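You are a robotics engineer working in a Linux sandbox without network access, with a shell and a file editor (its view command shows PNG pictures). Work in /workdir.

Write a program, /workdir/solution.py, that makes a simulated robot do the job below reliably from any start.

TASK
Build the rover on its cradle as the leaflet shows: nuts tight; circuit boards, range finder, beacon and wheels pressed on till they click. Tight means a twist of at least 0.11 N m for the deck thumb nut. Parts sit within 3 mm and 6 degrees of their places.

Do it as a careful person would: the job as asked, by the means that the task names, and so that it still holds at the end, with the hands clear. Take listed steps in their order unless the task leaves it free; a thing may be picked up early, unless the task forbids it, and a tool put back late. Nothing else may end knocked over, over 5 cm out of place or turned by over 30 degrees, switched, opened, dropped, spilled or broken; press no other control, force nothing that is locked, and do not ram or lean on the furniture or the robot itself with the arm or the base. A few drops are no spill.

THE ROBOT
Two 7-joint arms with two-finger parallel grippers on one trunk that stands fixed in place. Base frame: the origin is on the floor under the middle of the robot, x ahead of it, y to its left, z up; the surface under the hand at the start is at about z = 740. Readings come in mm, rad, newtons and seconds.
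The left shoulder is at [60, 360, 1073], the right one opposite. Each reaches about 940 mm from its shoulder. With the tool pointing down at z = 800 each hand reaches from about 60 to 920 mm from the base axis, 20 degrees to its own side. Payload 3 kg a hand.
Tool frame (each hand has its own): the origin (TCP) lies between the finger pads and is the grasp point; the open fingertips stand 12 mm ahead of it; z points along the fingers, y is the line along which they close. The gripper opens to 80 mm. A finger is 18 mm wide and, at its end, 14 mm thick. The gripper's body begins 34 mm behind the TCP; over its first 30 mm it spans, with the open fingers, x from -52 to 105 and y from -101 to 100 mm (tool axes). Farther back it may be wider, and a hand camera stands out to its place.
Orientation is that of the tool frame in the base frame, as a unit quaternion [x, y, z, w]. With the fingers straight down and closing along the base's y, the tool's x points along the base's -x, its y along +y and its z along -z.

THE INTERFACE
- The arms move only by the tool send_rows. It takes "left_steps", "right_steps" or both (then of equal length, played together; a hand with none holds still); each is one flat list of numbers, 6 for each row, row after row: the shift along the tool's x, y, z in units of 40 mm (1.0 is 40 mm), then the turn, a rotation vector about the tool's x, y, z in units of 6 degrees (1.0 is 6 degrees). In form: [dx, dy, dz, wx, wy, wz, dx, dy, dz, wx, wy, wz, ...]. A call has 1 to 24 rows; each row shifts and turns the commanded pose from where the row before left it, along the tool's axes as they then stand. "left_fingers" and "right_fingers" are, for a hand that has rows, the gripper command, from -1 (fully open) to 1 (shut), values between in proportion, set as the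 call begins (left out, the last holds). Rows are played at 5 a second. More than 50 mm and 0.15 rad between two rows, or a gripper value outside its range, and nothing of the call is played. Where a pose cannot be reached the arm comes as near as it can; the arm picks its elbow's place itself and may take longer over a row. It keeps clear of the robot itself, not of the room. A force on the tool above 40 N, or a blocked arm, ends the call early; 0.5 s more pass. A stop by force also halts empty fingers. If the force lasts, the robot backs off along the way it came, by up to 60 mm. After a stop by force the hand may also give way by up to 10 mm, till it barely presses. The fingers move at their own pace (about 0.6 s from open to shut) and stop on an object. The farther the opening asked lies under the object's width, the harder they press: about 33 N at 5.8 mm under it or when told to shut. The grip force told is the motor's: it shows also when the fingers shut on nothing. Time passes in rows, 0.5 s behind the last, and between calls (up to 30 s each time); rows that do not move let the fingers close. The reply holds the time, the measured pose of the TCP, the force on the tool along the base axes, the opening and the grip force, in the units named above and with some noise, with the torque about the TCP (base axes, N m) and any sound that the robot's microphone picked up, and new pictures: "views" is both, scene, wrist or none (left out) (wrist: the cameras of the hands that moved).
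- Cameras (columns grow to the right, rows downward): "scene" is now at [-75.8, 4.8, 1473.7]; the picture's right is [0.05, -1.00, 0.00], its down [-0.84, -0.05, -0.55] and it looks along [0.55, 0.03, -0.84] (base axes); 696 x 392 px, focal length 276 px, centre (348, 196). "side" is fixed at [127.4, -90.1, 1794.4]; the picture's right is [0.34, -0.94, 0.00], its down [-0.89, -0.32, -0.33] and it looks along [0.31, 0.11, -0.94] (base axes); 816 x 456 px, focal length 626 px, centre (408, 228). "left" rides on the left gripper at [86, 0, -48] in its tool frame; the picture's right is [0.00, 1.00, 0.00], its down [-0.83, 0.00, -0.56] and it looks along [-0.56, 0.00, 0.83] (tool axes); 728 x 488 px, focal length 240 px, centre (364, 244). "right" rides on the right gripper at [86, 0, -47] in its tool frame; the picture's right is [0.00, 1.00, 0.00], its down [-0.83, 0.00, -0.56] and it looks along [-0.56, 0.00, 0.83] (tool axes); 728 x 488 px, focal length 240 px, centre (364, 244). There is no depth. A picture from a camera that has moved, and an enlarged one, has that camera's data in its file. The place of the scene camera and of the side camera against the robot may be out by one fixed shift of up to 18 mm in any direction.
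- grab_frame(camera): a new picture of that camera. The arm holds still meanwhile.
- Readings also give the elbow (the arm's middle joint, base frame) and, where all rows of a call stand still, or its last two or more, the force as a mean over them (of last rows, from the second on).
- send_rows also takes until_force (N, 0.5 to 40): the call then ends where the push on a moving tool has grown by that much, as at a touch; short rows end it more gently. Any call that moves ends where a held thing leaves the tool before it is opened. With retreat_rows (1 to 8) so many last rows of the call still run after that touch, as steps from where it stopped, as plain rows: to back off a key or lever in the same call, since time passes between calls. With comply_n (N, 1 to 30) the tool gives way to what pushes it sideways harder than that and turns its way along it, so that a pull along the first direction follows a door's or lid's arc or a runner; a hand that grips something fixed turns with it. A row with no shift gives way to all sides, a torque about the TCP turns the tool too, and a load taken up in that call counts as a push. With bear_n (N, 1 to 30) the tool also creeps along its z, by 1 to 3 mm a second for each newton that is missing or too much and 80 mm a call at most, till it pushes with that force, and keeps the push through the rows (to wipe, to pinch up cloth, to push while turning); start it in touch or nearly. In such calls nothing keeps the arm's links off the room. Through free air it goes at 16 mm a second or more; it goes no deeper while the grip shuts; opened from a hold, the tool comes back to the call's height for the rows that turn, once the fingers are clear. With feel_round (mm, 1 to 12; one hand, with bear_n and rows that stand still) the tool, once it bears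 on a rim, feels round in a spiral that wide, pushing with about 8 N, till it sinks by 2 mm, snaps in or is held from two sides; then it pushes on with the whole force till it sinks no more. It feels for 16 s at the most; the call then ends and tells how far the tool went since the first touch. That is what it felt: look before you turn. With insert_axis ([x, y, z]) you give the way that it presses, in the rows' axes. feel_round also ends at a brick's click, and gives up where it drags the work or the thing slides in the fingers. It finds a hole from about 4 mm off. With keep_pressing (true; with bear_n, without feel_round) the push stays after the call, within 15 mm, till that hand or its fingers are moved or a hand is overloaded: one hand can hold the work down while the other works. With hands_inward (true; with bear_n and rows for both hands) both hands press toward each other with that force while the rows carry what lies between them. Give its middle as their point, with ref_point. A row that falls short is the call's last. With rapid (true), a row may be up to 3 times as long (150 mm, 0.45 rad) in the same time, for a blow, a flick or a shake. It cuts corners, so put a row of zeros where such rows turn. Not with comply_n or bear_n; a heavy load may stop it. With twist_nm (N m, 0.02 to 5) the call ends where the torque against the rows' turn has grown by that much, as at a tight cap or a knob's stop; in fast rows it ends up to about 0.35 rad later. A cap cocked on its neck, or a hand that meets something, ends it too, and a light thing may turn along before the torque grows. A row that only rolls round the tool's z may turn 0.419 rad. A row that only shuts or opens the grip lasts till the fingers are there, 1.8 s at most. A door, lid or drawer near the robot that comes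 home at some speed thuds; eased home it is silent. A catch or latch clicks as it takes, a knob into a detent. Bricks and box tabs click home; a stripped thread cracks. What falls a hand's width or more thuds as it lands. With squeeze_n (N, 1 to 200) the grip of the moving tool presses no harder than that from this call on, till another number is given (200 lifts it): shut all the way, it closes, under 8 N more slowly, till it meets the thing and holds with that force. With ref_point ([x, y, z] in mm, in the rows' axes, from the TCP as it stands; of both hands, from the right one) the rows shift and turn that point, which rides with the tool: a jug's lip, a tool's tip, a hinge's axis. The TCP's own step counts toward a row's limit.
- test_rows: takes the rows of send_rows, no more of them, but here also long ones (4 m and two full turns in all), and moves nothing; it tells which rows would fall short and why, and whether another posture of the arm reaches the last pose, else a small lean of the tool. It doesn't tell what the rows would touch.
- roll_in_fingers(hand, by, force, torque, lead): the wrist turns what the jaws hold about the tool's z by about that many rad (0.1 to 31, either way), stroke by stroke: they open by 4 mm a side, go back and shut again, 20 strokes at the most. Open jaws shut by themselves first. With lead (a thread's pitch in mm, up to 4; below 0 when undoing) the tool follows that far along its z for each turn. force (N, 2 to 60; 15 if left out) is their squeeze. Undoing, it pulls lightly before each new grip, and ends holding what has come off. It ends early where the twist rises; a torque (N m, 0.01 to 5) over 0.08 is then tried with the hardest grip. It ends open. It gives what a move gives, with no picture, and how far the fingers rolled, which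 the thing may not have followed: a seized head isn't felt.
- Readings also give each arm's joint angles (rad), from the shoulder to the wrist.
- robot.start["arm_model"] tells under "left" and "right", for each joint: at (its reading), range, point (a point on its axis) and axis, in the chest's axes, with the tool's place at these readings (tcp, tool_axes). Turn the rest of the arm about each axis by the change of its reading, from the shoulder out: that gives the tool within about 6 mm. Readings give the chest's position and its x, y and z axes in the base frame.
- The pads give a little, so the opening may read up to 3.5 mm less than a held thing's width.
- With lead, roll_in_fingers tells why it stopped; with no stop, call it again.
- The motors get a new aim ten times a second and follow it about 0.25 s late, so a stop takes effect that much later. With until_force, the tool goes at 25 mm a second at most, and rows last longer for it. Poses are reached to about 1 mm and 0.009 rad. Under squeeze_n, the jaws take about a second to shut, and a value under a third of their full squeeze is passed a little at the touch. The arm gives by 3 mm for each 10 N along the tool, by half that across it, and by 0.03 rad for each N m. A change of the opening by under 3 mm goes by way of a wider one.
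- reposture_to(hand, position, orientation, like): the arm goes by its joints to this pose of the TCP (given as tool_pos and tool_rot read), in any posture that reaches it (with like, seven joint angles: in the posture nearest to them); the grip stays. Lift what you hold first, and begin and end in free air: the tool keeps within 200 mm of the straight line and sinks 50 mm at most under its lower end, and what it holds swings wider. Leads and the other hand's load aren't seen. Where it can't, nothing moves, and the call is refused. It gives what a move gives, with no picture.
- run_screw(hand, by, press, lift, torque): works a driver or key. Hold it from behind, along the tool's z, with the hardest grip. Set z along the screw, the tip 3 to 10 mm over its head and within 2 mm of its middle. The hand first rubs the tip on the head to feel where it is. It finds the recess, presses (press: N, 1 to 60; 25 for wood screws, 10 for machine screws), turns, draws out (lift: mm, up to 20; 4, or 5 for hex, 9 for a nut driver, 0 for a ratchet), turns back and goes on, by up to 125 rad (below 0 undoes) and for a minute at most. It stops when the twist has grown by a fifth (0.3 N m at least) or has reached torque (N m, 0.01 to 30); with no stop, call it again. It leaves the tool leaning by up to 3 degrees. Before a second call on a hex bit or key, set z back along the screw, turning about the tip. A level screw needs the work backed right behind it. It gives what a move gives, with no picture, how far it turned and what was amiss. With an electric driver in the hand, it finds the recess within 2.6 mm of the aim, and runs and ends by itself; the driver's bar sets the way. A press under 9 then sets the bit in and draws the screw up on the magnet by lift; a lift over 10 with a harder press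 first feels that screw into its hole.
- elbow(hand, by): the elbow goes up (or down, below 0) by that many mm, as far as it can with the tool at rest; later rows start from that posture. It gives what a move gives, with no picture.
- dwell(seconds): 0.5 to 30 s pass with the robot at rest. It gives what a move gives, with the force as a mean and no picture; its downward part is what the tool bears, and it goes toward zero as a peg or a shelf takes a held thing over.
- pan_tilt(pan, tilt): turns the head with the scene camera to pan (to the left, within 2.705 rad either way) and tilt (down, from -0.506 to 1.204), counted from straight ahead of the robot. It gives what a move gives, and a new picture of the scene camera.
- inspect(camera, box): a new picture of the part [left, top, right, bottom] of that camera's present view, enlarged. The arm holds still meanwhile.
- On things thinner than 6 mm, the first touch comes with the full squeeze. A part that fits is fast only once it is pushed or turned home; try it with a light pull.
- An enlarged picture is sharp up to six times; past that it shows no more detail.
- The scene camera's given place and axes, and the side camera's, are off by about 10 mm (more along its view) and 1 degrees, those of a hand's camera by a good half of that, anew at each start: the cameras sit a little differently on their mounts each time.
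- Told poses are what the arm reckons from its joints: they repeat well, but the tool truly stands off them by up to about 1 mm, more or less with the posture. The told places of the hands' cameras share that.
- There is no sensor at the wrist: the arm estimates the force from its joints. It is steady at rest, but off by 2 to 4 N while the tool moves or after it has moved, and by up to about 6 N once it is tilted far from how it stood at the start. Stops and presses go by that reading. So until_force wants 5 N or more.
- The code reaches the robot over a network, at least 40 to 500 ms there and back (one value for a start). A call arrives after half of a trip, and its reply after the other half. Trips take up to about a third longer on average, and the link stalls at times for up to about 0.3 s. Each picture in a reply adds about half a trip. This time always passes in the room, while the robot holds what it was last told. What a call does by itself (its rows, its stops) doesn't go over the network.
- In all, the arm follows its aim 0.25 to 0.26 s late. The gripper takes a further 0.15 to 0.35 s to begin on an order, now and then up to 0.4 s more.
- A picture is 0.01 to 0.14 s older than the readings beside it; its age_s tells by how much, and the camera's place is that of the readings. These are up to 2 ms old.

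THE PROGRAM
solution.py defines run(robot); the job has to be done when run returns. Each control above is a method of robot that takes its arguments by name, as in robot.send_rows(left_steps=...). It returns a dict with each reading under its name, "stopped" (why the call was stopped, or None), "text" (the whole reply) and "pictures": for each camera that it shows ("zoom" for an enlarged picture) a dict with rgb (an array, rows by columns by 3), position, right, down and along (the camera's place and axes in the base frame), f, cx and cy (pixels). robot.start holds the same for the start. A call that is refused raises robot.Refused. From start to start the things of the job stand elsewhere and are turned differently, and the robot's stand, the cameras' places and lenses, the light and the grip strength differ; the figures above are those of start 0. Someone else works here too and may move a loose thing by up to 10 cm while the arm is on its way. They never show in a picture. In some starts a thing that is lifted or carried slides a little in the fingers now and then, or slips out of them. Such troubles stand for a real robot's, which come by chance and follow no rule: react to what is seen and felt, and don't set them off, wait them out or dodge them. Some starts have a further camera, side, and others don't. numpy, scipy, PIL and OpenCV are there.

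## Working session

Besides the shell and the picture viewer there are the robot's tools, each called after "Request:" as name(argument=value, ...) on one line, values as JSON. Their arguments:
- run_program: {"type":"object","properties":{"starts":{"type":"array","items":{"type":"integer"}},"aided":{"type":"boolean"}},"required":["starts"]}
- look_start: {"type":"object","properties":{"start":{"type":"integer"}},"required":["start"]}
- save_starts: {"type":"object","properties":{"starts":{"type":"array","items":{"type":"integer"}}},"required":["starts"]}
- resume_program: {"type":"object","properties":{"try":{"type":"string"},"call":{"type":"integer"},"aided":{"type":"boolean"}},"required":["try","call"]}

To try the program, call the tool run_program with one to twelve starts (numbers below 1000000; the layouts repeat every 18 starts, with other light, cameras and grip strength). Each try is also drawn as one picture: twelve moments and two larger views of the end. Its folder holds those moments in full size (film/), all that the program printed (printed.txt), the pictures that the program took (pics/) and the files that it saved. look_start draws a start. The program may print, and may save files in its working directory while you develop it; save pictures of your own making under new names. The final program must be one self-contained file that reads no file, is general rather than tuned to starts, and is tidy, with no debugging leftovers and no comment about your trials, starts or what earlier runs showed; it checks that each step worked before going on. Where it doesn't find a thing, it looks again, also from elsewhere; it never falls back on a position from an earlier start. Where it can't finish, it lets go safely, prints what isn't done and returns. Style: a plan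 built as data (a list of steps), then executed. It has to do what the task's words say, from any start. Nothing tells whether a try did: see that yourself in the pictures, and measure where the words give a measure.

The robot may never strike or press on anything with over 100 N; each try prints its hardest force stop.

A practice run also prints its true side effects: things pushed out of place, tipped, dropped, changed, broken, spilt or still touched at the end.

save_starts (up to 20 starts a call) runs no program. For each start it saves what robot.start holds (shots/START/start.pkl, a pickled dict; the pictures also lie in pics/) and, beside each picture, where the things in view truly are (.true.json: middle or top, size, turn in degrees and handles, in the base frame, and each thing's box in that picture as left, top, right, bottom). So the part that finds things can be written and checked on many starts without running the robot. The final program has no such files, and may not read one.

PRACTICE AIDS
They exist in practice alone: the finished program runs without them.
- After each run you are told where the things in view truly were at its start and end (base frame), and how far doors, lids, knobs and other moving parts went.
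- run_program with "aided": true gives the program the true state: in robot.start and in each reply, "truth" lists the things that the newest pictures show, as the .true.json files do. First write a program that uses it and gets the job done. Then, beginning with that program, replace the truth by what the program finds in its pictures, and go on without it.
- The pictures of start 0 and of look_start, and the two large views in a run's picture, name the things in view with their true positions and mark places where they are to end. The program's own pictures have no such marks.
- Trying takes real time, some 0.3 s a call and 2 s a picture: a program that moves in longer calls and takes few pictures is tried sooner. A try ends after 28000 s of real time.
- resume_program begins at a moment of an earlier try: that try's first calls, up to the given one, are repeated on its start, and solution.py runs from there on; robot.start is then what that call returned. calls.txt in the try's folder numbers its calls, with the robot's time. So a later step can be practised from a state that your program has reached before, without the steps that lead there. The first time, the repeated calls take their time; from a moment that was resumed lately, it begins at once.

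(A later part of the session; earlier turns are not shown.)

```bash
cd /workdir; ls; wc -l src/*.py; cat dev/build.sh
```

```text
dev
mont.py
pics
runs
shots
solution.py
src
src_old
src_old2
src_old3
src_old4
src_old5
src_old6
src_old7
src_old8
start0
v
  189 src/a_geom.py
  252 src/b_view.py
  143 src/c_parts.py
  289 src/d_find.py
  177 src/e_arm.py
  189 src/f_plan.py
  537 src/g_job.py
 1776 total
#!/bin/bash
# usage: build.sh [final | JSON]
cd /workdir
if [ "$1" = final ]; then cat src/[a-z]_*.py > solution.py; else echo "${1:-{\}}" > dev/cfg.json; cat src/[a-z]_*.py dev/hook.py > solution.py; fi
python3 -m py_compile solution.py && rm -rf __pycache__
```

```bash
cd /workdir; cat src/g_job.py
```

```text
# ----------------------------------------------------------------------------
# The job
# ----------------------------------------------------------------------------

class Step:
    """One part of the leaflet.

    The part goes to its seat on its base, along the way given in the seat's axes; it first meets the base so many mm
    (depth) before it is home, and is then laid in, pressed on or screwed down.
    """

    def __init__(self, name, kind, base, seat, depth, finish, way=-Z):
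        self.name, self.kind, self.base = name, KINDS[kind], base
        self.seat, self.depth, self.finish, self.way = seat, depth, finish, way


CORNERS = dict(zip(("rear left", "rear right", "front left", "front right"), POSTS))
PLAN = [
    Step("battery", "battery", "chassis", shift(-37, 0, 0), 6, "lay"),
    Step("left motor", "motor", "chassis", shift(30.5, 40, 11), 7, "lay"),
    Step("right motor", "motor", "chassis", shift(30.5, -40, 11) @ UPSIDE_DOWN, 7, "lay", way=Z),
    *[Step(f"{corner} spacer", "spacer", "chassis", shift(*post, 11), 31, "lay") for corner, post in CORNERS.items()],
    Step("deck", "deck", "chassis", shift(z=22), 9, "lay"),
    *[Step(f"{corner} nut", "nut", "deck", shift(*post, 3), 6, "screw") for corner, post in CORNERS.items()],
    Step("controller", "controller", "deck", shift(z=9.5), 5, "press"),
    Step("shield", "shield", "controller", shift(-4, 0, 11.7), 6, "press"),
    Step("beacon", "beacon", "deck", shift(66, 0, 4), 7, "press"),
    Step("range finder", "finder", "deck", shift(-66, 0, 4), 7, "press"),
    *[Step(f"{side} wheel", "wheel", f"{side} motor", shift(20.5, 24.5, 0) @ turn(X, -90), 8, "press") for side in ("left", "right")]]
VIEW_OFFSETS = [(0, 0, 0), (-70, 40, -40), (50, -60, -20), (-50, -80, -40), (40, 50, -50)]


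class Lookout:
    """Moves the arms through free air, and finds out where things are."""

    def __init__(self, robot):
        self.link = Link(robot)
        self.arms = [Arm(self.link, "left", 1), Arm(self.link, "right", -1)]
        self.scene, self.held, self.move = None, None, None

    def other(self, arm):
        return self.arms[arm is self.arms[0]]

    def look(self, arm, points=None, rim=0.0):
        view = arm.look(points, rim)
        centre = view.at_height(view.size / 2, self.scene.bench[2, 3] + BOARD_TOP)
        width = view.pixel_size(centre) * view.size[0]
        arm.light = view.sort_colours(self.scene.ground(width / 60, centre, width), arm.light)
        return view

    def travel(self, arm, pose, near=None):
        """Takes the hand to a pose by the shortest route that clears everything; the other hand goes out of the way."""
        other = self.other(arm)
        if gap(other.pose, other.home)[0] > 30:
            self.route(other, other.home)
        self.route(arm, pose, near)

    def route(self, arm, pose, near=None):
        relief = Relief(self.scene, [self.held])
        load = moved(inverse(self.move.grip), self.held.kind.skin) if self.held and arm is self.move.arm else np.zeros((0, 3))
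        (end,), (strain,) = arm.solve(pose, near)
        if not np.isfinite(strain):
            raise OutOfReach("a place is out of reach")
        there, home = (pose, end), (arm.home, arm.solve(arm.home)[0][0])

        def above(stop, by):
            higher = shift(z=by) @ stop[0]
            higher[:2, 3] -= 0.25 * max(by - 60, 0) * unit(higher[:2, 3] - arm.pivots[0, :2])
            (joints,), (strain,) = arm.solve(higher, stop[1])
            return [(higher, joints)] if by and np.isfinite(strain) else []

        for via, (up, down) in itertools.product(([], [home]), ((0, 0), (50, 0), (0, 50), (50, 50), (130, 0), (0, 130), (130, 130))):
            here = (arm.pose, arm.joints)
            stops = [here] + above(here, up) + via + above(there, down) + [there]
            room = np.concatenate([relief.clearance(arm, a[1], b[1], load) for a, b in zip(stops, stops[1:])])
            if (room > np.minimum(20, np.where(np.arange(len(room)) < len(room) / 2, room[0], room[-1]) - 1)).all():
                with contextlib.suppress(Refused):
                    for stop in stops[1:]:
                        self.felt(arm.swing(*stop))
                    return
        raise Trouble("no way is clear")

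    def rise(self):
        """Lifts each hand that is low."""
        for arm in self.arms:
            height = arm.pose[2, 3] - self.scene.bench[2, 3]
            if height < 80:
                arm.glide(raised(arm.pose, 90 - height))

    def felt(self, reply):
        if reply["stopped"]:
            raise Trouble(reply["stopped"])

    def calibrate(self, arm):
        for _ in range(3):
            views = []
            for opening in (12, 80):
                arm.jaws(opening)
                views.append(arm.look(arm.pose[:3, 3], 55))
            mount, support = calibrate(views[::-1])
            if support > 0.35:
                arm.mount = mount
                return
        raise Trouble(f"the {arm.name} camera does not show the fingers")

    def find_bench(self):
        """Finds the chassis and the leaflet from high above, and then the loose parts."""
        for arm in self.arms:
            self.felt(arm.swing(arm.home, arm.solve(arm.home)[0][0]))
            self.calibrate(arm)
        ground = np.insert(lattice(np.arange(200, 950, 4.0), np.arange(-600, 600, 4.0)), 2, TABLE_HEIGHT, axis=2)
        for offset in VIEW_OFFSETS:
            views, found = [], []
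            for arm in self.arms:
                station = shift(*np.multiply(offset, (1, arm.side, 1))) @ arm.home
                if gap(arm.pose, station)[0] > 10:
                    self.felt(arm.swing(station, arm.solve(station)[0][0]))
                views.append(arm.look())
                arm.light = views[-1].sort_colours(ground[::3, ::3], arm.light)
                found += search(views[-1], FRAME, ground - MAT_TOP * Z, lambda point: TABLE_HEIGHT + CRADLE_HEIGHT,
                                lambda shape, pose: doubt(15, 8, 0.3, 8))
            merit, pose = max(found, key=lambda option: option[0], default=(0, None))
            if merit > 0.25:
                self.scene = scene = Scene(settled(FRAME, pose))
                scene.leaflet = fit([(view, LEAFLET) for view in views], scene.leaflet, doubt(20, 0.5, 0.1, 3), 40)[0]
                if self.survey(offset):
                    return
        raise Trouble("the chassis is not to be found")

    def survey(self, offset=(0, 0, 0)):
        """Looks over the whole bench with both hands and finds the loose parts anew; tells whether the rover was made out."""
        scene, views, close = self.scene, [], []
        for arm in self.arms:
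            station = pointing_down((0, 0, 0), 90 * arm.side, 20)
            station[:3, 3] = moved(scene.bench, np.add((-30, 225, 370), offset) * (1, arm.side, 1)) - (station @ MOUNT)[:3, 3]
            self.travel(arm, station)
            arm.jaws(80)
            close.append(self.look(arm, scene.bench[:3, 3], 85))
            views += [self.look(arm, moved(scene.bench, (x, y * arm.side, -30)), 160) for y in (110, 370) for x in (-140, 100)]
        bare = len(scene.rover) == 1
        seen = scene.refit_rover(close, doubt(15, 10 if bare else 0.3, 0.05, 3), 16)
        if bare:
            scene.bench = settled(FRAME, scene.rover["chassis"].pose)
            scene.leaflet[2, 3] = scene.bench[2, 3] + MAT_TOP
            scene.leaflet = fit([(view, LEAFLET) for view in views], scene.leaflet, doubt(20, 0.5, 0.1, 3), 16)[0]
        before, scene.loose = scene.loose, []
        for kind in KINDS.values():
            poses = [pose for _, pose in scene.spot(views, kind, scene.ground())]
            found = [Thing(kind, facing(pose, (pose - scene.bench)[:3, 3]) if kind.shape is WHEEL else pose) for pose in poses]
            found += [old for old in before if old.kind is kind and all(gap(old.pose, new.pose)[0] > 20 for new in found)]
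            scene.loose += found[:kind.count - sum(part.kind is kind for part in scene.rover.values())]
        return seen


class Builder(Lookout):
    """Carries the plan out."""

    def seat(self, step):
        return self.scene.rover[step.base].pose @ step.seat

    def choose(self, step):
        """The loose part to move next, and its move: one that may fall, else one for this step, else one in its way."""
        scene, seat = self.scene, self.seat(step)
        for offset in VIEW_OFFSETS:
            if not any(thing.kind is step.kind for thing in scene.loose):
                self.survey(offset)
        wanted = sorted((thing for thing in scene.loose if thing.kind is step.kind),
                        key=lambda thing: np.linalg.norm(thing.centre - seat[:3, 3]))
        if not wanted:
            raise Stuck("the part is not to be found")
        for thing in filter(scene.teetering, scene.loose):
            move = self.plan(step, thing)
            if move:
                return thing, move
        options = [(thing, move) for thing in wanted if (move := self.plan(step, thing))]
        if options:
            return max(options, key=lambda option: (option[1].direct, step.kind.same_way_up(option[1].goal, seat)))
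        for thing in wanted:
            with contextlib.suppress(OutOfReach):
                self.examine(thing)
            move = self.plan(step, thing)
            if move:
                return thing, move
        for thing in wanted:
            near = [other for other in scene.loose if other not in wanted
                    and np.linalg.norm(other.centre - thing.centre) < other.shape.radius + 90]
            for group in [[other] for other in near] + [near]:
                for other in group if group and self.plan(step, thing, group) else []:
                    move = self.plan(step, other)
                    if move:
                        return other, move
        raise Trouble("no grip is within reach")

    def plan(self, step, thing, without=()):
        """A move of the thing to the step's seat or, failing that, to a better place on the board; else None.

        Where there is no room to grip the thing squarely it is gripped askew, and turns as the fingers close.
        """
        self.scene.settle(thing)
        kind, relief, seat = thing.kind, Relief(self.scene, [thing, *without]), self.seat(step)
        wanted, screwed = kind is step.kind, step.finish == "screw"
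        spots, costs = free_spots(relief, self.scene, thing, self.arms[int(seat[1, 3] < 0)], 80 if wanted else 150)
        lies = sorted((lies[0] for lies in kind.lies), key=lambda lie: -kind.same_way_up(lie, seat if wanted else thing.pose))
        for skews in ([0], [-12, 12]):
            starts = np.vstack([shift(*thing.centre) @ turn(Z, skew) @ shift(*-thing.centre) @ thing.pose @ kind.spins for skew in skews])
            if wanted and not kind.tumbled(thing.pose) and (not screwed or thing.pose[2, 2] > 0.985):
                move = choose_move(self.arms, relief, kind, starts, seat @ kind.spins, [0] if screwed else LEANS)
                if move:
                    move.direct = True
                    return move
            for lie, slack in itertools.product(lies if len(spots) else [], [UPRIGHT, *kind.slack]):
                ways = [kind.resting(turn(Z, yaw) @ slack @ lie) for yaw in range(0, 360, 45)]
                goals = np.array([shift(*spot) @ way for spot in spots for way in ways])
                move = choose_move(self.arms, relief, kind, starts, goals, LEANS, np.repeat(costs, len(ways)))
                if move:
                    return move
        return None

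    def examine(self, thing):
        """Looks at the thing from near, with the hand that gets over it most easily."""
        tools = np.array([pointing_down(thing.centre, yaw, lean) @ shift(z=-110) for yaw in ANY for lean in range(-45, 46, 15)])
        arm, tool, joints = easiest(self.arms, Relief(self.scene), tools, 80)
        self.travel(arm, tool, joints)
        arm.jaws(80)
        self.refind(arm, thing)

    def refind(self, arm, thing):
        """Looks for the thing where it should be, then round about, and gives the view. A thing that is gone is forgotten."""
        scene, shape, was = self.scene, thing.shape, thing.pose
        for within in (12 + shape.radius / 4, 130):
            view = self.look(arm, thing.centre, 0.9 * shape.radius + max(within, 35))
            found = scene.spot([view], thing.kind, scene.ground(1.5, thing.centre, within + shape.radius), [thing])
            found.append(rated(view, thing.kind, best_fit([(view, shape)], was, scene.leeway(shape, was), 4), view.covered()))
            merit, pose = max(found, key=lambda option: option[0])
            if merit > LEAST_MERIT:
                thing.pose = facing(pose, was[:3, 2]) if shape is WHEEL else pose
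                if shape is WHEEL and wrong_way_round(view, thing.pose):
                    thing.pose = thing.pose @ UPSIDE_DOWN
                return view
            scene.upset.add(thing.kind)
        scene.loose.remove(thing)
        raise Lost("the part is not where it was")

    def approach(self, step, thing):
        """Goes over the thing and looks at it, till the move that suits it starts beneath the hand; gives the views."""
        views = []
        for _ in range(5):
            move, arm, was = self.move, self.move.arm, thing.centre
            over = np.array([raised(move.start @ move.grip, by) for by in np.linspace(110, 55, 5)])
            self.travel(arm, over[np.isfinite(arm.solve(over, move.start_joints)[1]).argmax()], move.start_joints)
            arm.jaws(move.width + PICK_SPARE)
            view = self.refind(arm, thing)
            views = [*views, view] if np.linalg.norm(thing.centre - was) < 8 else [view]
            if len(views) > 1:
                self.scene.refit(views, thing, self.scene.leeway(thing.shape, thing.pose), 4)
            if len(views) > 2 and gap(thing.kind.aligned(thing.pose, move.start), move.start)[1] < 20:
                return views
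            better = self.plan(step, thing)
            if not better:
                raise Trouble("no grip is within reach")
            self.move, (aside, askew) = better, gap(arm.pose, raised(better.start @ better.grip, 85))
            if (better.arm, better.width) == (arm, move.width) and aside < 45 and askew < 20 and (
                    np.abs(better.start_joints - move.start_joints).max() < 0.6):
                return views
        raise Trouble("the part does not stay put")

    def pick(self, step):
        """Takes hold of the next part and lifts it."""
        thing, self.move = self.choose(step)
        views, move, scene = self.approach(step, thing), self.move, self.scene
        arm = move.arm
        self.felt(arm.glide(raised(move.start @ move.grip, 40)))
        views.append(self.look(arm, thing.corners, 12))
        scene.refit(views, thing, scene.leeway(thing.shape, thing.pose), 3)
        if belied(views[-1], thing.shape, thing.pose):
            raise Trouble("the part has moved")
        thing.pose = thing.kind.aligned(settled(thing.kind, thing.pose), move.start)
        tool = shift(*thing.centre - moved(move.start, thing.shape.middle)) @ move.start @ move.grip
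        self.felt(arm.glide(raised(tool, 22)))
        if arm.glide(tool, until_force=8)["stopped"]:
            if gap(arm.pose, tool)[0] > 3.5:
                raise Trouble("the fingers came down on something")
            arm.glide(raised(arm.pose, 1))
        arm.jaws(0)
        if not move.gripping():
            arm.let_go(move.width + PICK_SPARE)
            raise Trouble("the grip missed")
        move.close_on(thing.pose)
        self.held = thing
        self.felt(arm.glide(raised(arm.pose, 60)))

    def sight(self, step, views):
        """Brings the rover's pose, and above all that of the step's base, in line with the views; tells whether they show it."""
        scene = self.scene
        seen = scene.refit_rover(views, doubt(2, 1.5, 0.3, 0.6), 4) or scene.refit_rover(views, doubt(6, 1.5, 0.3, 2), 12, 0.35)
        if seen:
            scene.refit(views, scene.rover[step.base], doubt(0.4, 0.2, 0.2, 0.3), 1.2)
        return seen

    def check_grip(self, *others):
        """Measures how the part sits in the fingers, in a picture that also shows the other points.

        The part is taken to have slid only if that explains the picture clearly better.
        """
        move, thing = self.move, self.held
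        if not move.gripping():
            raise Trouble("the part has slipped out")
        thing.pose = move.part
        view, fits = self.look(move.arm, np.vstack([thing.corners, *others]), 22), []
        for spread, reach, least in ((((1.5, 0.5), 2, 0.7, 0.7), 3, 0.0), (((2, 0.6), 3, (2, 6), 2), 6, 0.12)):
            thing.pose = move.part
            support = self.scene.refit([view], thing, doubt(*spread, view.tool[:3, :3]), reach, view.tool @ inverse(move.taken))
            if support > 0.27:
                fits.append((support - least, thing.pose))
        if not fits:
            raise Trouble("the part does not sit right in the fingers")
        thing.pose = max(fits, key=lambda option: option[0])[1]
        move.grip = inverse(thing.pose) @ view.tool
        view.hand = view.hand + [(thing.shape, thing.pose)]
        return view

    def way(self, step):
        return self.seat(step)[:3, :3] @ step.way

    def tool_at(self, step, short):
        """The tool pose that holds the part so many mm short of its seat."""
        return shift(*-short * self.way(step)) @ step.kind.aligned(self.seat(step), self.move.goal) @ self.move.grip

    def short(self, step):
        """How far the held part is from its seat, along its way."""
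        return (self.seat(step) - self.move.part)[:3, 3] @ self.way(step)

    def brace(self, step):
        """Holds the board down with the free hand, near the line of a sideways push, so that it does not slide."""
        arm = self.other(self.move.arm)
        spots = np.insert(lattice(np.arange(-125, 101, 25), arm.side * np.arange(140, 301, 40)), 2, BOARD_TOP + 15, axis=2)
        spots = moved(self.scene.bench, spots.reshape(-1, 3)) - self.seat(step)[:3, 3]
        spots = np.repeat(spots[np.linalg.norm(spots, axis=1) > 270], 8, axis=0)
        tools = np.array([pointing_down(self.seat(step)[:3, 3] + spot, 45 * i) for i, spot in enumerate(spots)])
        _, tool, joints = easiest([arm], Relief(self.scene), tools, 25, np.linalg.norm(np.cross(spots, self.way(step)), axis=1) / 100)
        arm.jaws(25)
        self.route(arm, raised(tool, 50), joints)
        self.felt(arm.glide(raised(tool, 8)))
        arm.glide(raised(tool, -8), 2.0, until_force=6)
        arm.bear(-Z, 20, 1, keep_pressing=True)

    def line_up(self, step):
        """Brings the held part to just before its base, by two pictures of both."""
        arm, views = self.move.arm, []
        for short, over in ((5, 35), (7, 0)):
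            self.felt(arm.glide(raised(self.tool_at(step, step.depth + short), over)))
            views.append(self.check_grip(moved(self.seat(step), step.kind.shape.corners)))
            self.sight(step, views)
        self.felt(arm.glide(self.tool_at(step, step.depth + 4)))

    def lay(self, step):
        """Lets the part find its way down, if it has not; tells whether it is down."""
        short = self.short(step)
        if short > 1.8:
            self.move.arm.bear(self.way(step), 10, 1, **({"feel_round": 3} if short > 3 else {}))
        return self.short(step) < step.depth / 2

    def press(self, step):
        """Presses the part on, if it has not clicked yet; tells whether it has clicked."""
        arm, way = self.move.arm, self.way(step)
        if not self.link.clicks:
            arm.bear(way, 16, 1, feel_round=3)
        if not self.link.clicks and self.short(step) < step.depth - 2:
            arm.glide(shift(*6 * way) @ arm.pose, 1.0, until_force=25)
        return self.link.clicks > 0

    def screw(self, step):
        """Sets the nut on its post and runs it down till it has twice taken the twist; tells whether it found the post.

        The twist is well over what counts as tight; it is eased where the fingers keep slipping round the nut.
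        """
        arm = self.move.arm
        nut = inverse(self.move.grip)
        if np.linalg.norm(nut[:2, 3]) > 1.8 or tilt(nut) > 4:
            raise Trouble("the nut is askew in the fingers")
        arm.bear(self.way(step), 8, 1, feel_round=3)
        if not 2 < self.short(step) < 7.5:
            return False
        station = (*self.move.part[:2, 3], self.seat(step)[2, 3] + 18.5)
        self.held, rolled, stops = None, 0.0, 0
        for by in [6.5] + [13] * 11:
            twist = float(np.interp(rolled, (40, 75), (0.17, 0.13)))
            reply = self.link.call("roll_in_fingers", hand=arm.name, by=by, force=20, torque=twist, lead=0.8)
            rolled, stop = rolled + reply["fingers rolled"], reply["stopped"] or ""
            stops += "twist" in stop
            if "nothing" in stop or stops and rolled < 25:
                raise Stuck("the nut does not run down its post")
            if stops == 2:
                return True
            arm.unwind(station)
        raise Stuck("the nut does not get tight")

    def check_seated(self, step, thing):
        """Makes sure by sight, from a second place if need be, that a part sits on its seat."""
        arm, views, spread = self.move.arm, [], doubt(0.6, 0.6, 2, 2)
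        spread[:3, :3] += 4 * np.outer(self.way(step), self.way(step))
        for _ in range(2):
            views.append(self.look(arm, thing.corners, 25))
            seen = self.sight(step, views)
            seat = thing.pose = step.kind.aligned(self.seat(step), thing.pose)
            support = self.scene.refit(views, thing, spread, 4)
            aside, askew = gap(thing.pose, step.kind.aligned(seat, thing.pose))
            if seen and support > 0.25 and aside < 2.8 and askew < 6:
                return
            arm.glide(raised(arm.pose, 35))
        raise Trouble("the part is not home")

    def insert(self, step):
        """Brings the held part home. One that is pressed on is known to be so by its click, a nut by its twist."""
        move, arm, thing = self.move, self.move.arm, self.held
        self.travel(arm, raised(self.tool_at(step, step.depth + 5), 45), move.goal_joints)
        if abs(self.way(step)[2]) < 0.5:
            self.brace(step)
        for _ in range(4):
            self.line_up(step)
            self.link.clicks = 0
            arm.glide(self.tool_at(step, -3), 2.0, until_force=8)
            if getattr(self, step.finish)(step):
                break
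            self.felt(arm.glide(shift(*(self.short(step) - step.depth - 6) * self.way(step)) @ arm.pose, 4.0))
        else:
            raise Trouble("the part does not go in")
        thing.pose = step.kind.aligned(self.seat(step), move.part)
        self.release()
        if step.finish == "lay":
            self.check_seated(step, thing)
        self.scene.loose.remove(thing)
        self.scene.rover[step.name] = thing
        self.rise()

    def release(self):
        arm = self.move.arm
        arm.let_go(self.move.width + RELEASE_SPARE if arm.opening < self.move.width + 3 else arm.opening)
        self.held = None
        arm.glide(raised(arm.pose, 45))

    def set_down(self, goal, joints):
        move, arm, thing = self.move, self.move.arm, self.held
        self.travel(arm, raised(goal @ move.grip, 55), joints)
        self.felt(arm.glide(raised(goal @ move.grip, 20)))
        with contextlib.suppress(Trouble):
            self.check_grip()
        arm.glide(shift(z=-5) @ goal @ move.grip, 2.0, until_force=6)
        thing.pose = move.part
        self.release()

    def hand_over(self):
        """Passes a part that is held by its underside to the other hand, which takes it crosswise by its top."""
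        give, thing, scene = self.move, self.held, self.scene
        arm, relief = self.other(give.arm), Relief(scene, [thing])
        hold, width, depths = next(hold for hold in thing.kind.holds if abs(hold[0][:3, 1] @ give.grip[:3, 1]) < 0.5)
        grip, (spots, costs) = hold @ turn(Y, 180) @ shift(z=-depths[0]), free_spots(relief, scene, thing, arm, 0)
        tools = np.reshape([shift(*spot) @ thing.kind.resting(turn(Z, yaw)) @ grip for spot in spots for yaw in ANY], (-1, 4, 4))
        _, tool, joints = easiest([arm], relief, tools, width + RELEASE_SPARE, np.repeat(costs, len(ANY)))
        take = Move(arm, grip, width, [tool @ inverse(grip)] * 2, [joints] * 2)
        self.travel(give.arm, shift(*moved(scene.bench, (-100, 130, 200))) @ turn(X, 90 * give.arm.side) @ turn(Z, 135 * give.arm.side))
        self.check_grip()
        arm.jaws(80)
        self.route(arm, give.part @ grip @ shift(z=-80))
        if not arm.glide(give.part @ grip, until_force=10)["stopped"]:
            arm.jaws(0)
        self.move, leaving = (take, give.arm) if take.gripping() else (give, arm)
        leaving.jaws(80)
        leaving.glide(leaving.pose @ shift(z=-80))
        if self.move is give:
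            raise Trouble("the other hand missed the part")

    def recover(self):
        """Leaves the hands empty and in free air; a part that has slipped out is looked for beneath the hand."""
        scene, move, thing = self.scene, self.move, self.held
        slipped = thing and not move.gripping()
        if slipped:
            self.held, below = None, move.part[:3, 3]
            scene.upset.add(thing.kind)
            thing.pose = move.start
            if np.linalg.norm((below - thing.centre)[:2]) > 40:
                thing.pose = shift(*below[:2], scene.floor(below)) @ thing.kind.resting(frame(axes=move.part[:3, :3]))
        self.rise()
        if slipped:
            self.refind(move.arm, thing)
        elif thing:
            self.set_down(move.start, move.start_joints)

    def fit_part(self, step):
        """Brings a part home, by way of the board where it first needs another grip, and tries otherwise after a trouble."""
        troubles, trouble, self.move = 0, None, None
        for arm in self.arms:
            arm.shunned = [self.seat(step)] if arm.side * self.way(step)[1] > 0.5 else []
        for _ in range(16):
            try:
                if trouble:
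                    self.recover()
                    if isinstance(trouble, Lost) or troubles % 3 == 0:
                        self.survey()
                    trouble = None
                self.pick(step)
                if self.move.direct:
                    return self.insert(step)
                if self.held.kind.flat and self.move.grip[2, 2] > 0.97:
                    self.hand_over()
                self.set_down(self.move.goal, self.move.goal_joints)
                self.move.arm.shunned.append(self.move.start @ self.move.grip)
            except Stuck:
                raise
            except Trouble as new:
                troubles, trouble = troubles + 1, new
                if self.move:
                    self.move.arm.shunned.append((self.move.goal if self.held else self.move.start) @ self.move.grip)
        raise trouble or Trouble("the part could not be brought to its place")

    def withdraw(self):
        """Puts down whatever is held, and takes both hands clear of the work."""
        for _ in range(3):
            with contextlib.suppress(Trouble):
                if self.scene:
                    self.recover()
                    self.travel(self.arms[0], self.arms[0].home)
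                return


def run(robot):
    builder, to_do = Builder(robot), list(PLAN)
    try:
        builder.find_bench()
        while to_do:
            builder.fit_part(to_do[0])
            to_do.pop(0)
    except Trouble as trouble:
        print(f"Not done ({trouble}):", ", ".join(step.name for step in to_do))
    builder.withdraw()
```

```bash
cd /workdir; dev/build.sh '{}'; cat dev/cfg.json; cat dev/hook.py | head -120; cat dev/lg.sh
```

```text
{}


# ============================ DEV HOOK ============================
import os, pickle, time, traceback, json
np.set_printoptions(precision=2, suppress=True, linewidth=200)
CFG = json.load(open('/workdir/dev/cfg.json'))
CFG = {**CFG, **CFG.get('per', {}).get(os.getcwd().split('start')[-1], {})}
_LOG = open('log.txt', 'w'); _N = [0]; _T0 = time.time(); _B = [None]
def log(*a):
    print(*a, file=_LOG, flush=True)
def pstr(T): return f"{T[:3,3]} {Rotation.from_matrix(T[:3,:3]).as_euler('xyz',degrees=True).round(1)}"
def tstr(a, b):
    t = twist_between(a, b); return f"{t[:3]} {np.degrees(t[3:]).round(1)}"
_ROUTINE = ('clock', 'left', 'right', 'chest', 'head')
_call = Link.call
def call(self, control, **k):
    _N[0] += 1
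    try: r = _call(self, control, **k)
    except Trouble as e:
        log(f'#{_N[0]} {control} REFUSED {e}', np.array(k.get('position', 0)), np.array(k.get('like', 0))); raise
    if control in ('inspect', 'grab_frame'): return r
    h = k.get('hand') or ('left' if 'left_steps' in k else 'right')
    o = {a: (np.round(b, 2).tolist() if not isinstance(b, (str, bool)) else b) for a, b in k.items() if not a.endswith('_steps') and a not in ('hand', 'like', 'orientation', 'position')}
    extra = [l[:150] for l in r['text'].split('\n') if l.strip() and not l.startswith(_ROUTINE) and not l.startswith(('stopped', 'stops so'))]
    n = len(k.get(h + '_steps', [])) // 6
    log(f"#{_N[0]} {r['clock']:.0f}s {control[:6]} {h[0]} {n or ''} {o or ''} -> {r[h+'_tool_pos']} F{r[h+'_contact_force']} T{r[h+'_wrist_torque']} w{r[h+'_gripper_width']} g{r[h+'_grasp_force']}", *([f"q{np.array(r[h+'_joint angles'])}"] if control in ('roll_in_fingers', 'elbow') or 'bear_n' in k or CFG.get('joints') else []), *extra, *([f"STOP<{r['stopped'].split('; the commanded')[0].replace('stopped in ','')[:170]}>"] if r['stopped'] else []),
        *[f'KEY {a}' for a, b in r.items() if not a.startswith(_ROUTINE + ('stopped', 'the ', 'fingers rolled', 'strokes', 'stops so')) and a not in ('text', 'stopped', 'pictures')])
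    return r
Link.call = call
_glide = Arm.glide
def glide(self, pose, *a, **k):
    r = _glide(self, pose, *a, **k); log('      miss', tstr(pose, self.pose)); return r
Arm.glide = glide
_alook = Arm.look
_VIEWS = []
def alook(self, *a, **k):
    v = _alook(self, *a, **k); v.n = _N[0]; v.drawn = {}; _VIEWS.append(v)
    os.makedirs('my', exist_ok=True)
    pickle.dump(dict(f=v.f, cx=v.centre[0] + .5, cy=v.centre[1] + .5, tool=v.tool, opening=v.opening, arm=self.name, mount=self.mount, light=self.light, scene=_dump_scene()), open(f'my/{v.n:04d}.pkl', 'wb'))
    cv2.imwrite(f'my/{v.n:04d}.png', v.rgb[..., ::-1], [cv2.IMWRITE_PNG_COMPRESSION, 1])
    return v
Arm.look = alook
def _flush():
    for v in _VIEWS: pickle.dump(v.drawn, open(f'my/{v.n:04d}.fit', 'wb'))
    _VIEWS.clear()
def _key(t):
    for n, x in _B[0].scene.rover.items():
        if x is t: return n
    return t.kind.name
_refit = Scene.refit
def refit(self, views, thing, *a, **k):
    p = thing.pose; s = _refit(self, views, thing, *a, **k)
    log(f'   refit {_key(thing)} v{[v.n for v in views]} s={s:.2f} d={tstr(p, thing.pose)}')
    for v in views: v.drawn[_key(thing)] = (thing.kind.name, thing.pose)
    return s
Scene.refit = refit
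_fit = fit; _SUP = [0]
def fit(*a, **k):
    r = _fit(*a, **k); _SUP[0] = r[1]; return r
_rr = Scene.refit_rover
def rr(self, views, *a, **k):
    p = self.rover['chassis'].pose; s = _rr(self, views, *a, **k)
    log(f"   rover v{[v.n for v in views]} s={_SUP[0]:.2f}{'' if s else ' NO'} d={tstr(p, self.rover['chassis'].pose)} at {pstr(self.rover['chassis'].pose)}")
    for v in views:
        for n, t in self.rover.items(): v.drawn[n] = (t.kind.name, t.pose)
    return s
Scene.refit_rover = rr
_spot = Scene.spot
def spot(self, views, kind, *a, **k):
    f = _spot(self, views, kind, *a, **k)
    log(f'   spot {kind.name} v{[v.n for v in views][:2]}', *[f'| {m:.2f} {pstr(p)}' for m, p in f])
    for v in views:
        for i, (m, p) in enumerate(f): v.drawn[f'{kind.name}{i}'] = (kind.name, p)
    return f
Scene.spot = spot
_plan = Builder.plan
def plan(self, step, thing, *a):
    t = time.process_time(); m = _plan(self, step, thing, *a)
    if not m: log('   plan NONE', thing.kind.name, pstr(thing.pose)); return m
    log(f'   plan {m.arm.name} {thing.kind.name} direct={m.direct} w={m.width} take {pstr(m.start @ m.grip)} leave {pstr(m.goal @ m.grip)} q={m.goal_joints} {time.process_time()-t:.1f}s')
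    return m
Builder.plan = plan
_short = Builder.short; _S = [0]
def short(self, step):
    s = _short(self, step); (s != _S[0]) and log(f'   short {s:.2f} off {tstr(self.tool_at(step, s), self.move.arm.pose)}'); _S[0] = s; return s
Builder.short = short
_line_up = Builder.line_up; _OFF = set()
def line_up(self, step):
    _line_up(self, step)
    for w, d in CFG.get('offset', {}).items():
        if w in step.name and step.name not in _OFF:
            _OFF.add(step.name); log('   FORCED OFFSET', d); self.move.grip = self.move.grip @ shift(*d); self.move.arm.glide(self.tool_at(step, step.depth + 4))
Builder.line_up = line_up
_tinit = Trouble.__init__
def tinit(self, *a):
    log('   !! TROUBLE', *a); print(_N[0], str(a[0])[-48:], end='; '); _tinit(self, *a)
Trouble.__init__ = tinit
def _dump_scene():
    s = _B[0] and _B[0].scene
    return s and dict(bench=s.bench, leaflet=s.leaflet, rover={n: (t.kind.name, t.pose) for n, t in s.rover.items()}, loose=[(t.kind.name, t.pose) for t in s.loose])
def _load_scene(d):
    s = Scene(d['bench']); s.leaflet = d['leaflet']; K = dict(KINDS, chassis=FRAME)
    s.rover = {n: Thing(K[k], frame(p[:3, 3], Rotation.from_matrix(p[:3, :3]).as_matrix())) for n, (k, p) in d['rover'].items()}; s.loose = [Thing(K[k], p) for k, p in d['loose']]
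    return s
def topple(self, step, up):
    kind = step.kind
    def plan(step, thing, *a):
        self.scene.settle(thing); relief = Relief(self.scene, [thing])
        spots, costs = free_spots(relief, self.scene, thing, self.arms[int(self.seat(step)[1, 3] < 0)], 40)
        goals = np.array([shift(*s) @ kind.resting(turn(Z, y) @ (UPRIGHT if up else UPSIDE_DOWN)) for s in spots for y in range(0, 360, 45)])
        return choose_move(self.arms, relief, kind, thing.pose @ kind.spins, goals, LEANS, np.repeat(costs, 8))
    self.plan = plan
    self.pick(step); self.set_down(self.move.goal, self.move.goal_joints); del self.plan
    log('   TOPPLED', up, pstr(self.move.goal)); self.survey()
_insert = Builder.insert; _DROPPED = set()
def insert(self, step):
    if step.name in CFG.get('drop', {}) and step.name not in _DROPPED:
        _DROPPED.add(step.name); arm = self.move.arm; d = CFG['drop'][step.name]
        if d == 'seat': self.travel(arm, raised(self.tool_at(step, step.depth + 5), 45), self.move.goal_joints)
        else: arm.glide(shift(*d) @ arm.pose)
#!/bin/bash
# usage: lg.sh RUN [from-pattern [to-pattern]]
f=$(ls -d /workdir/runs/$1* | tail -1)/log.txt
if [ -n "$2" ]; then sed -n "/$2/,/${3:-=== end}/p" $f; else cat $f; fi | grep -v "miss\|repost.*g[0-9.]*$" | sed 's/ T\[[^]]*\]//; s/  */ /g; s/\[ /[/g' | cut -c1-${W:-260}
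```

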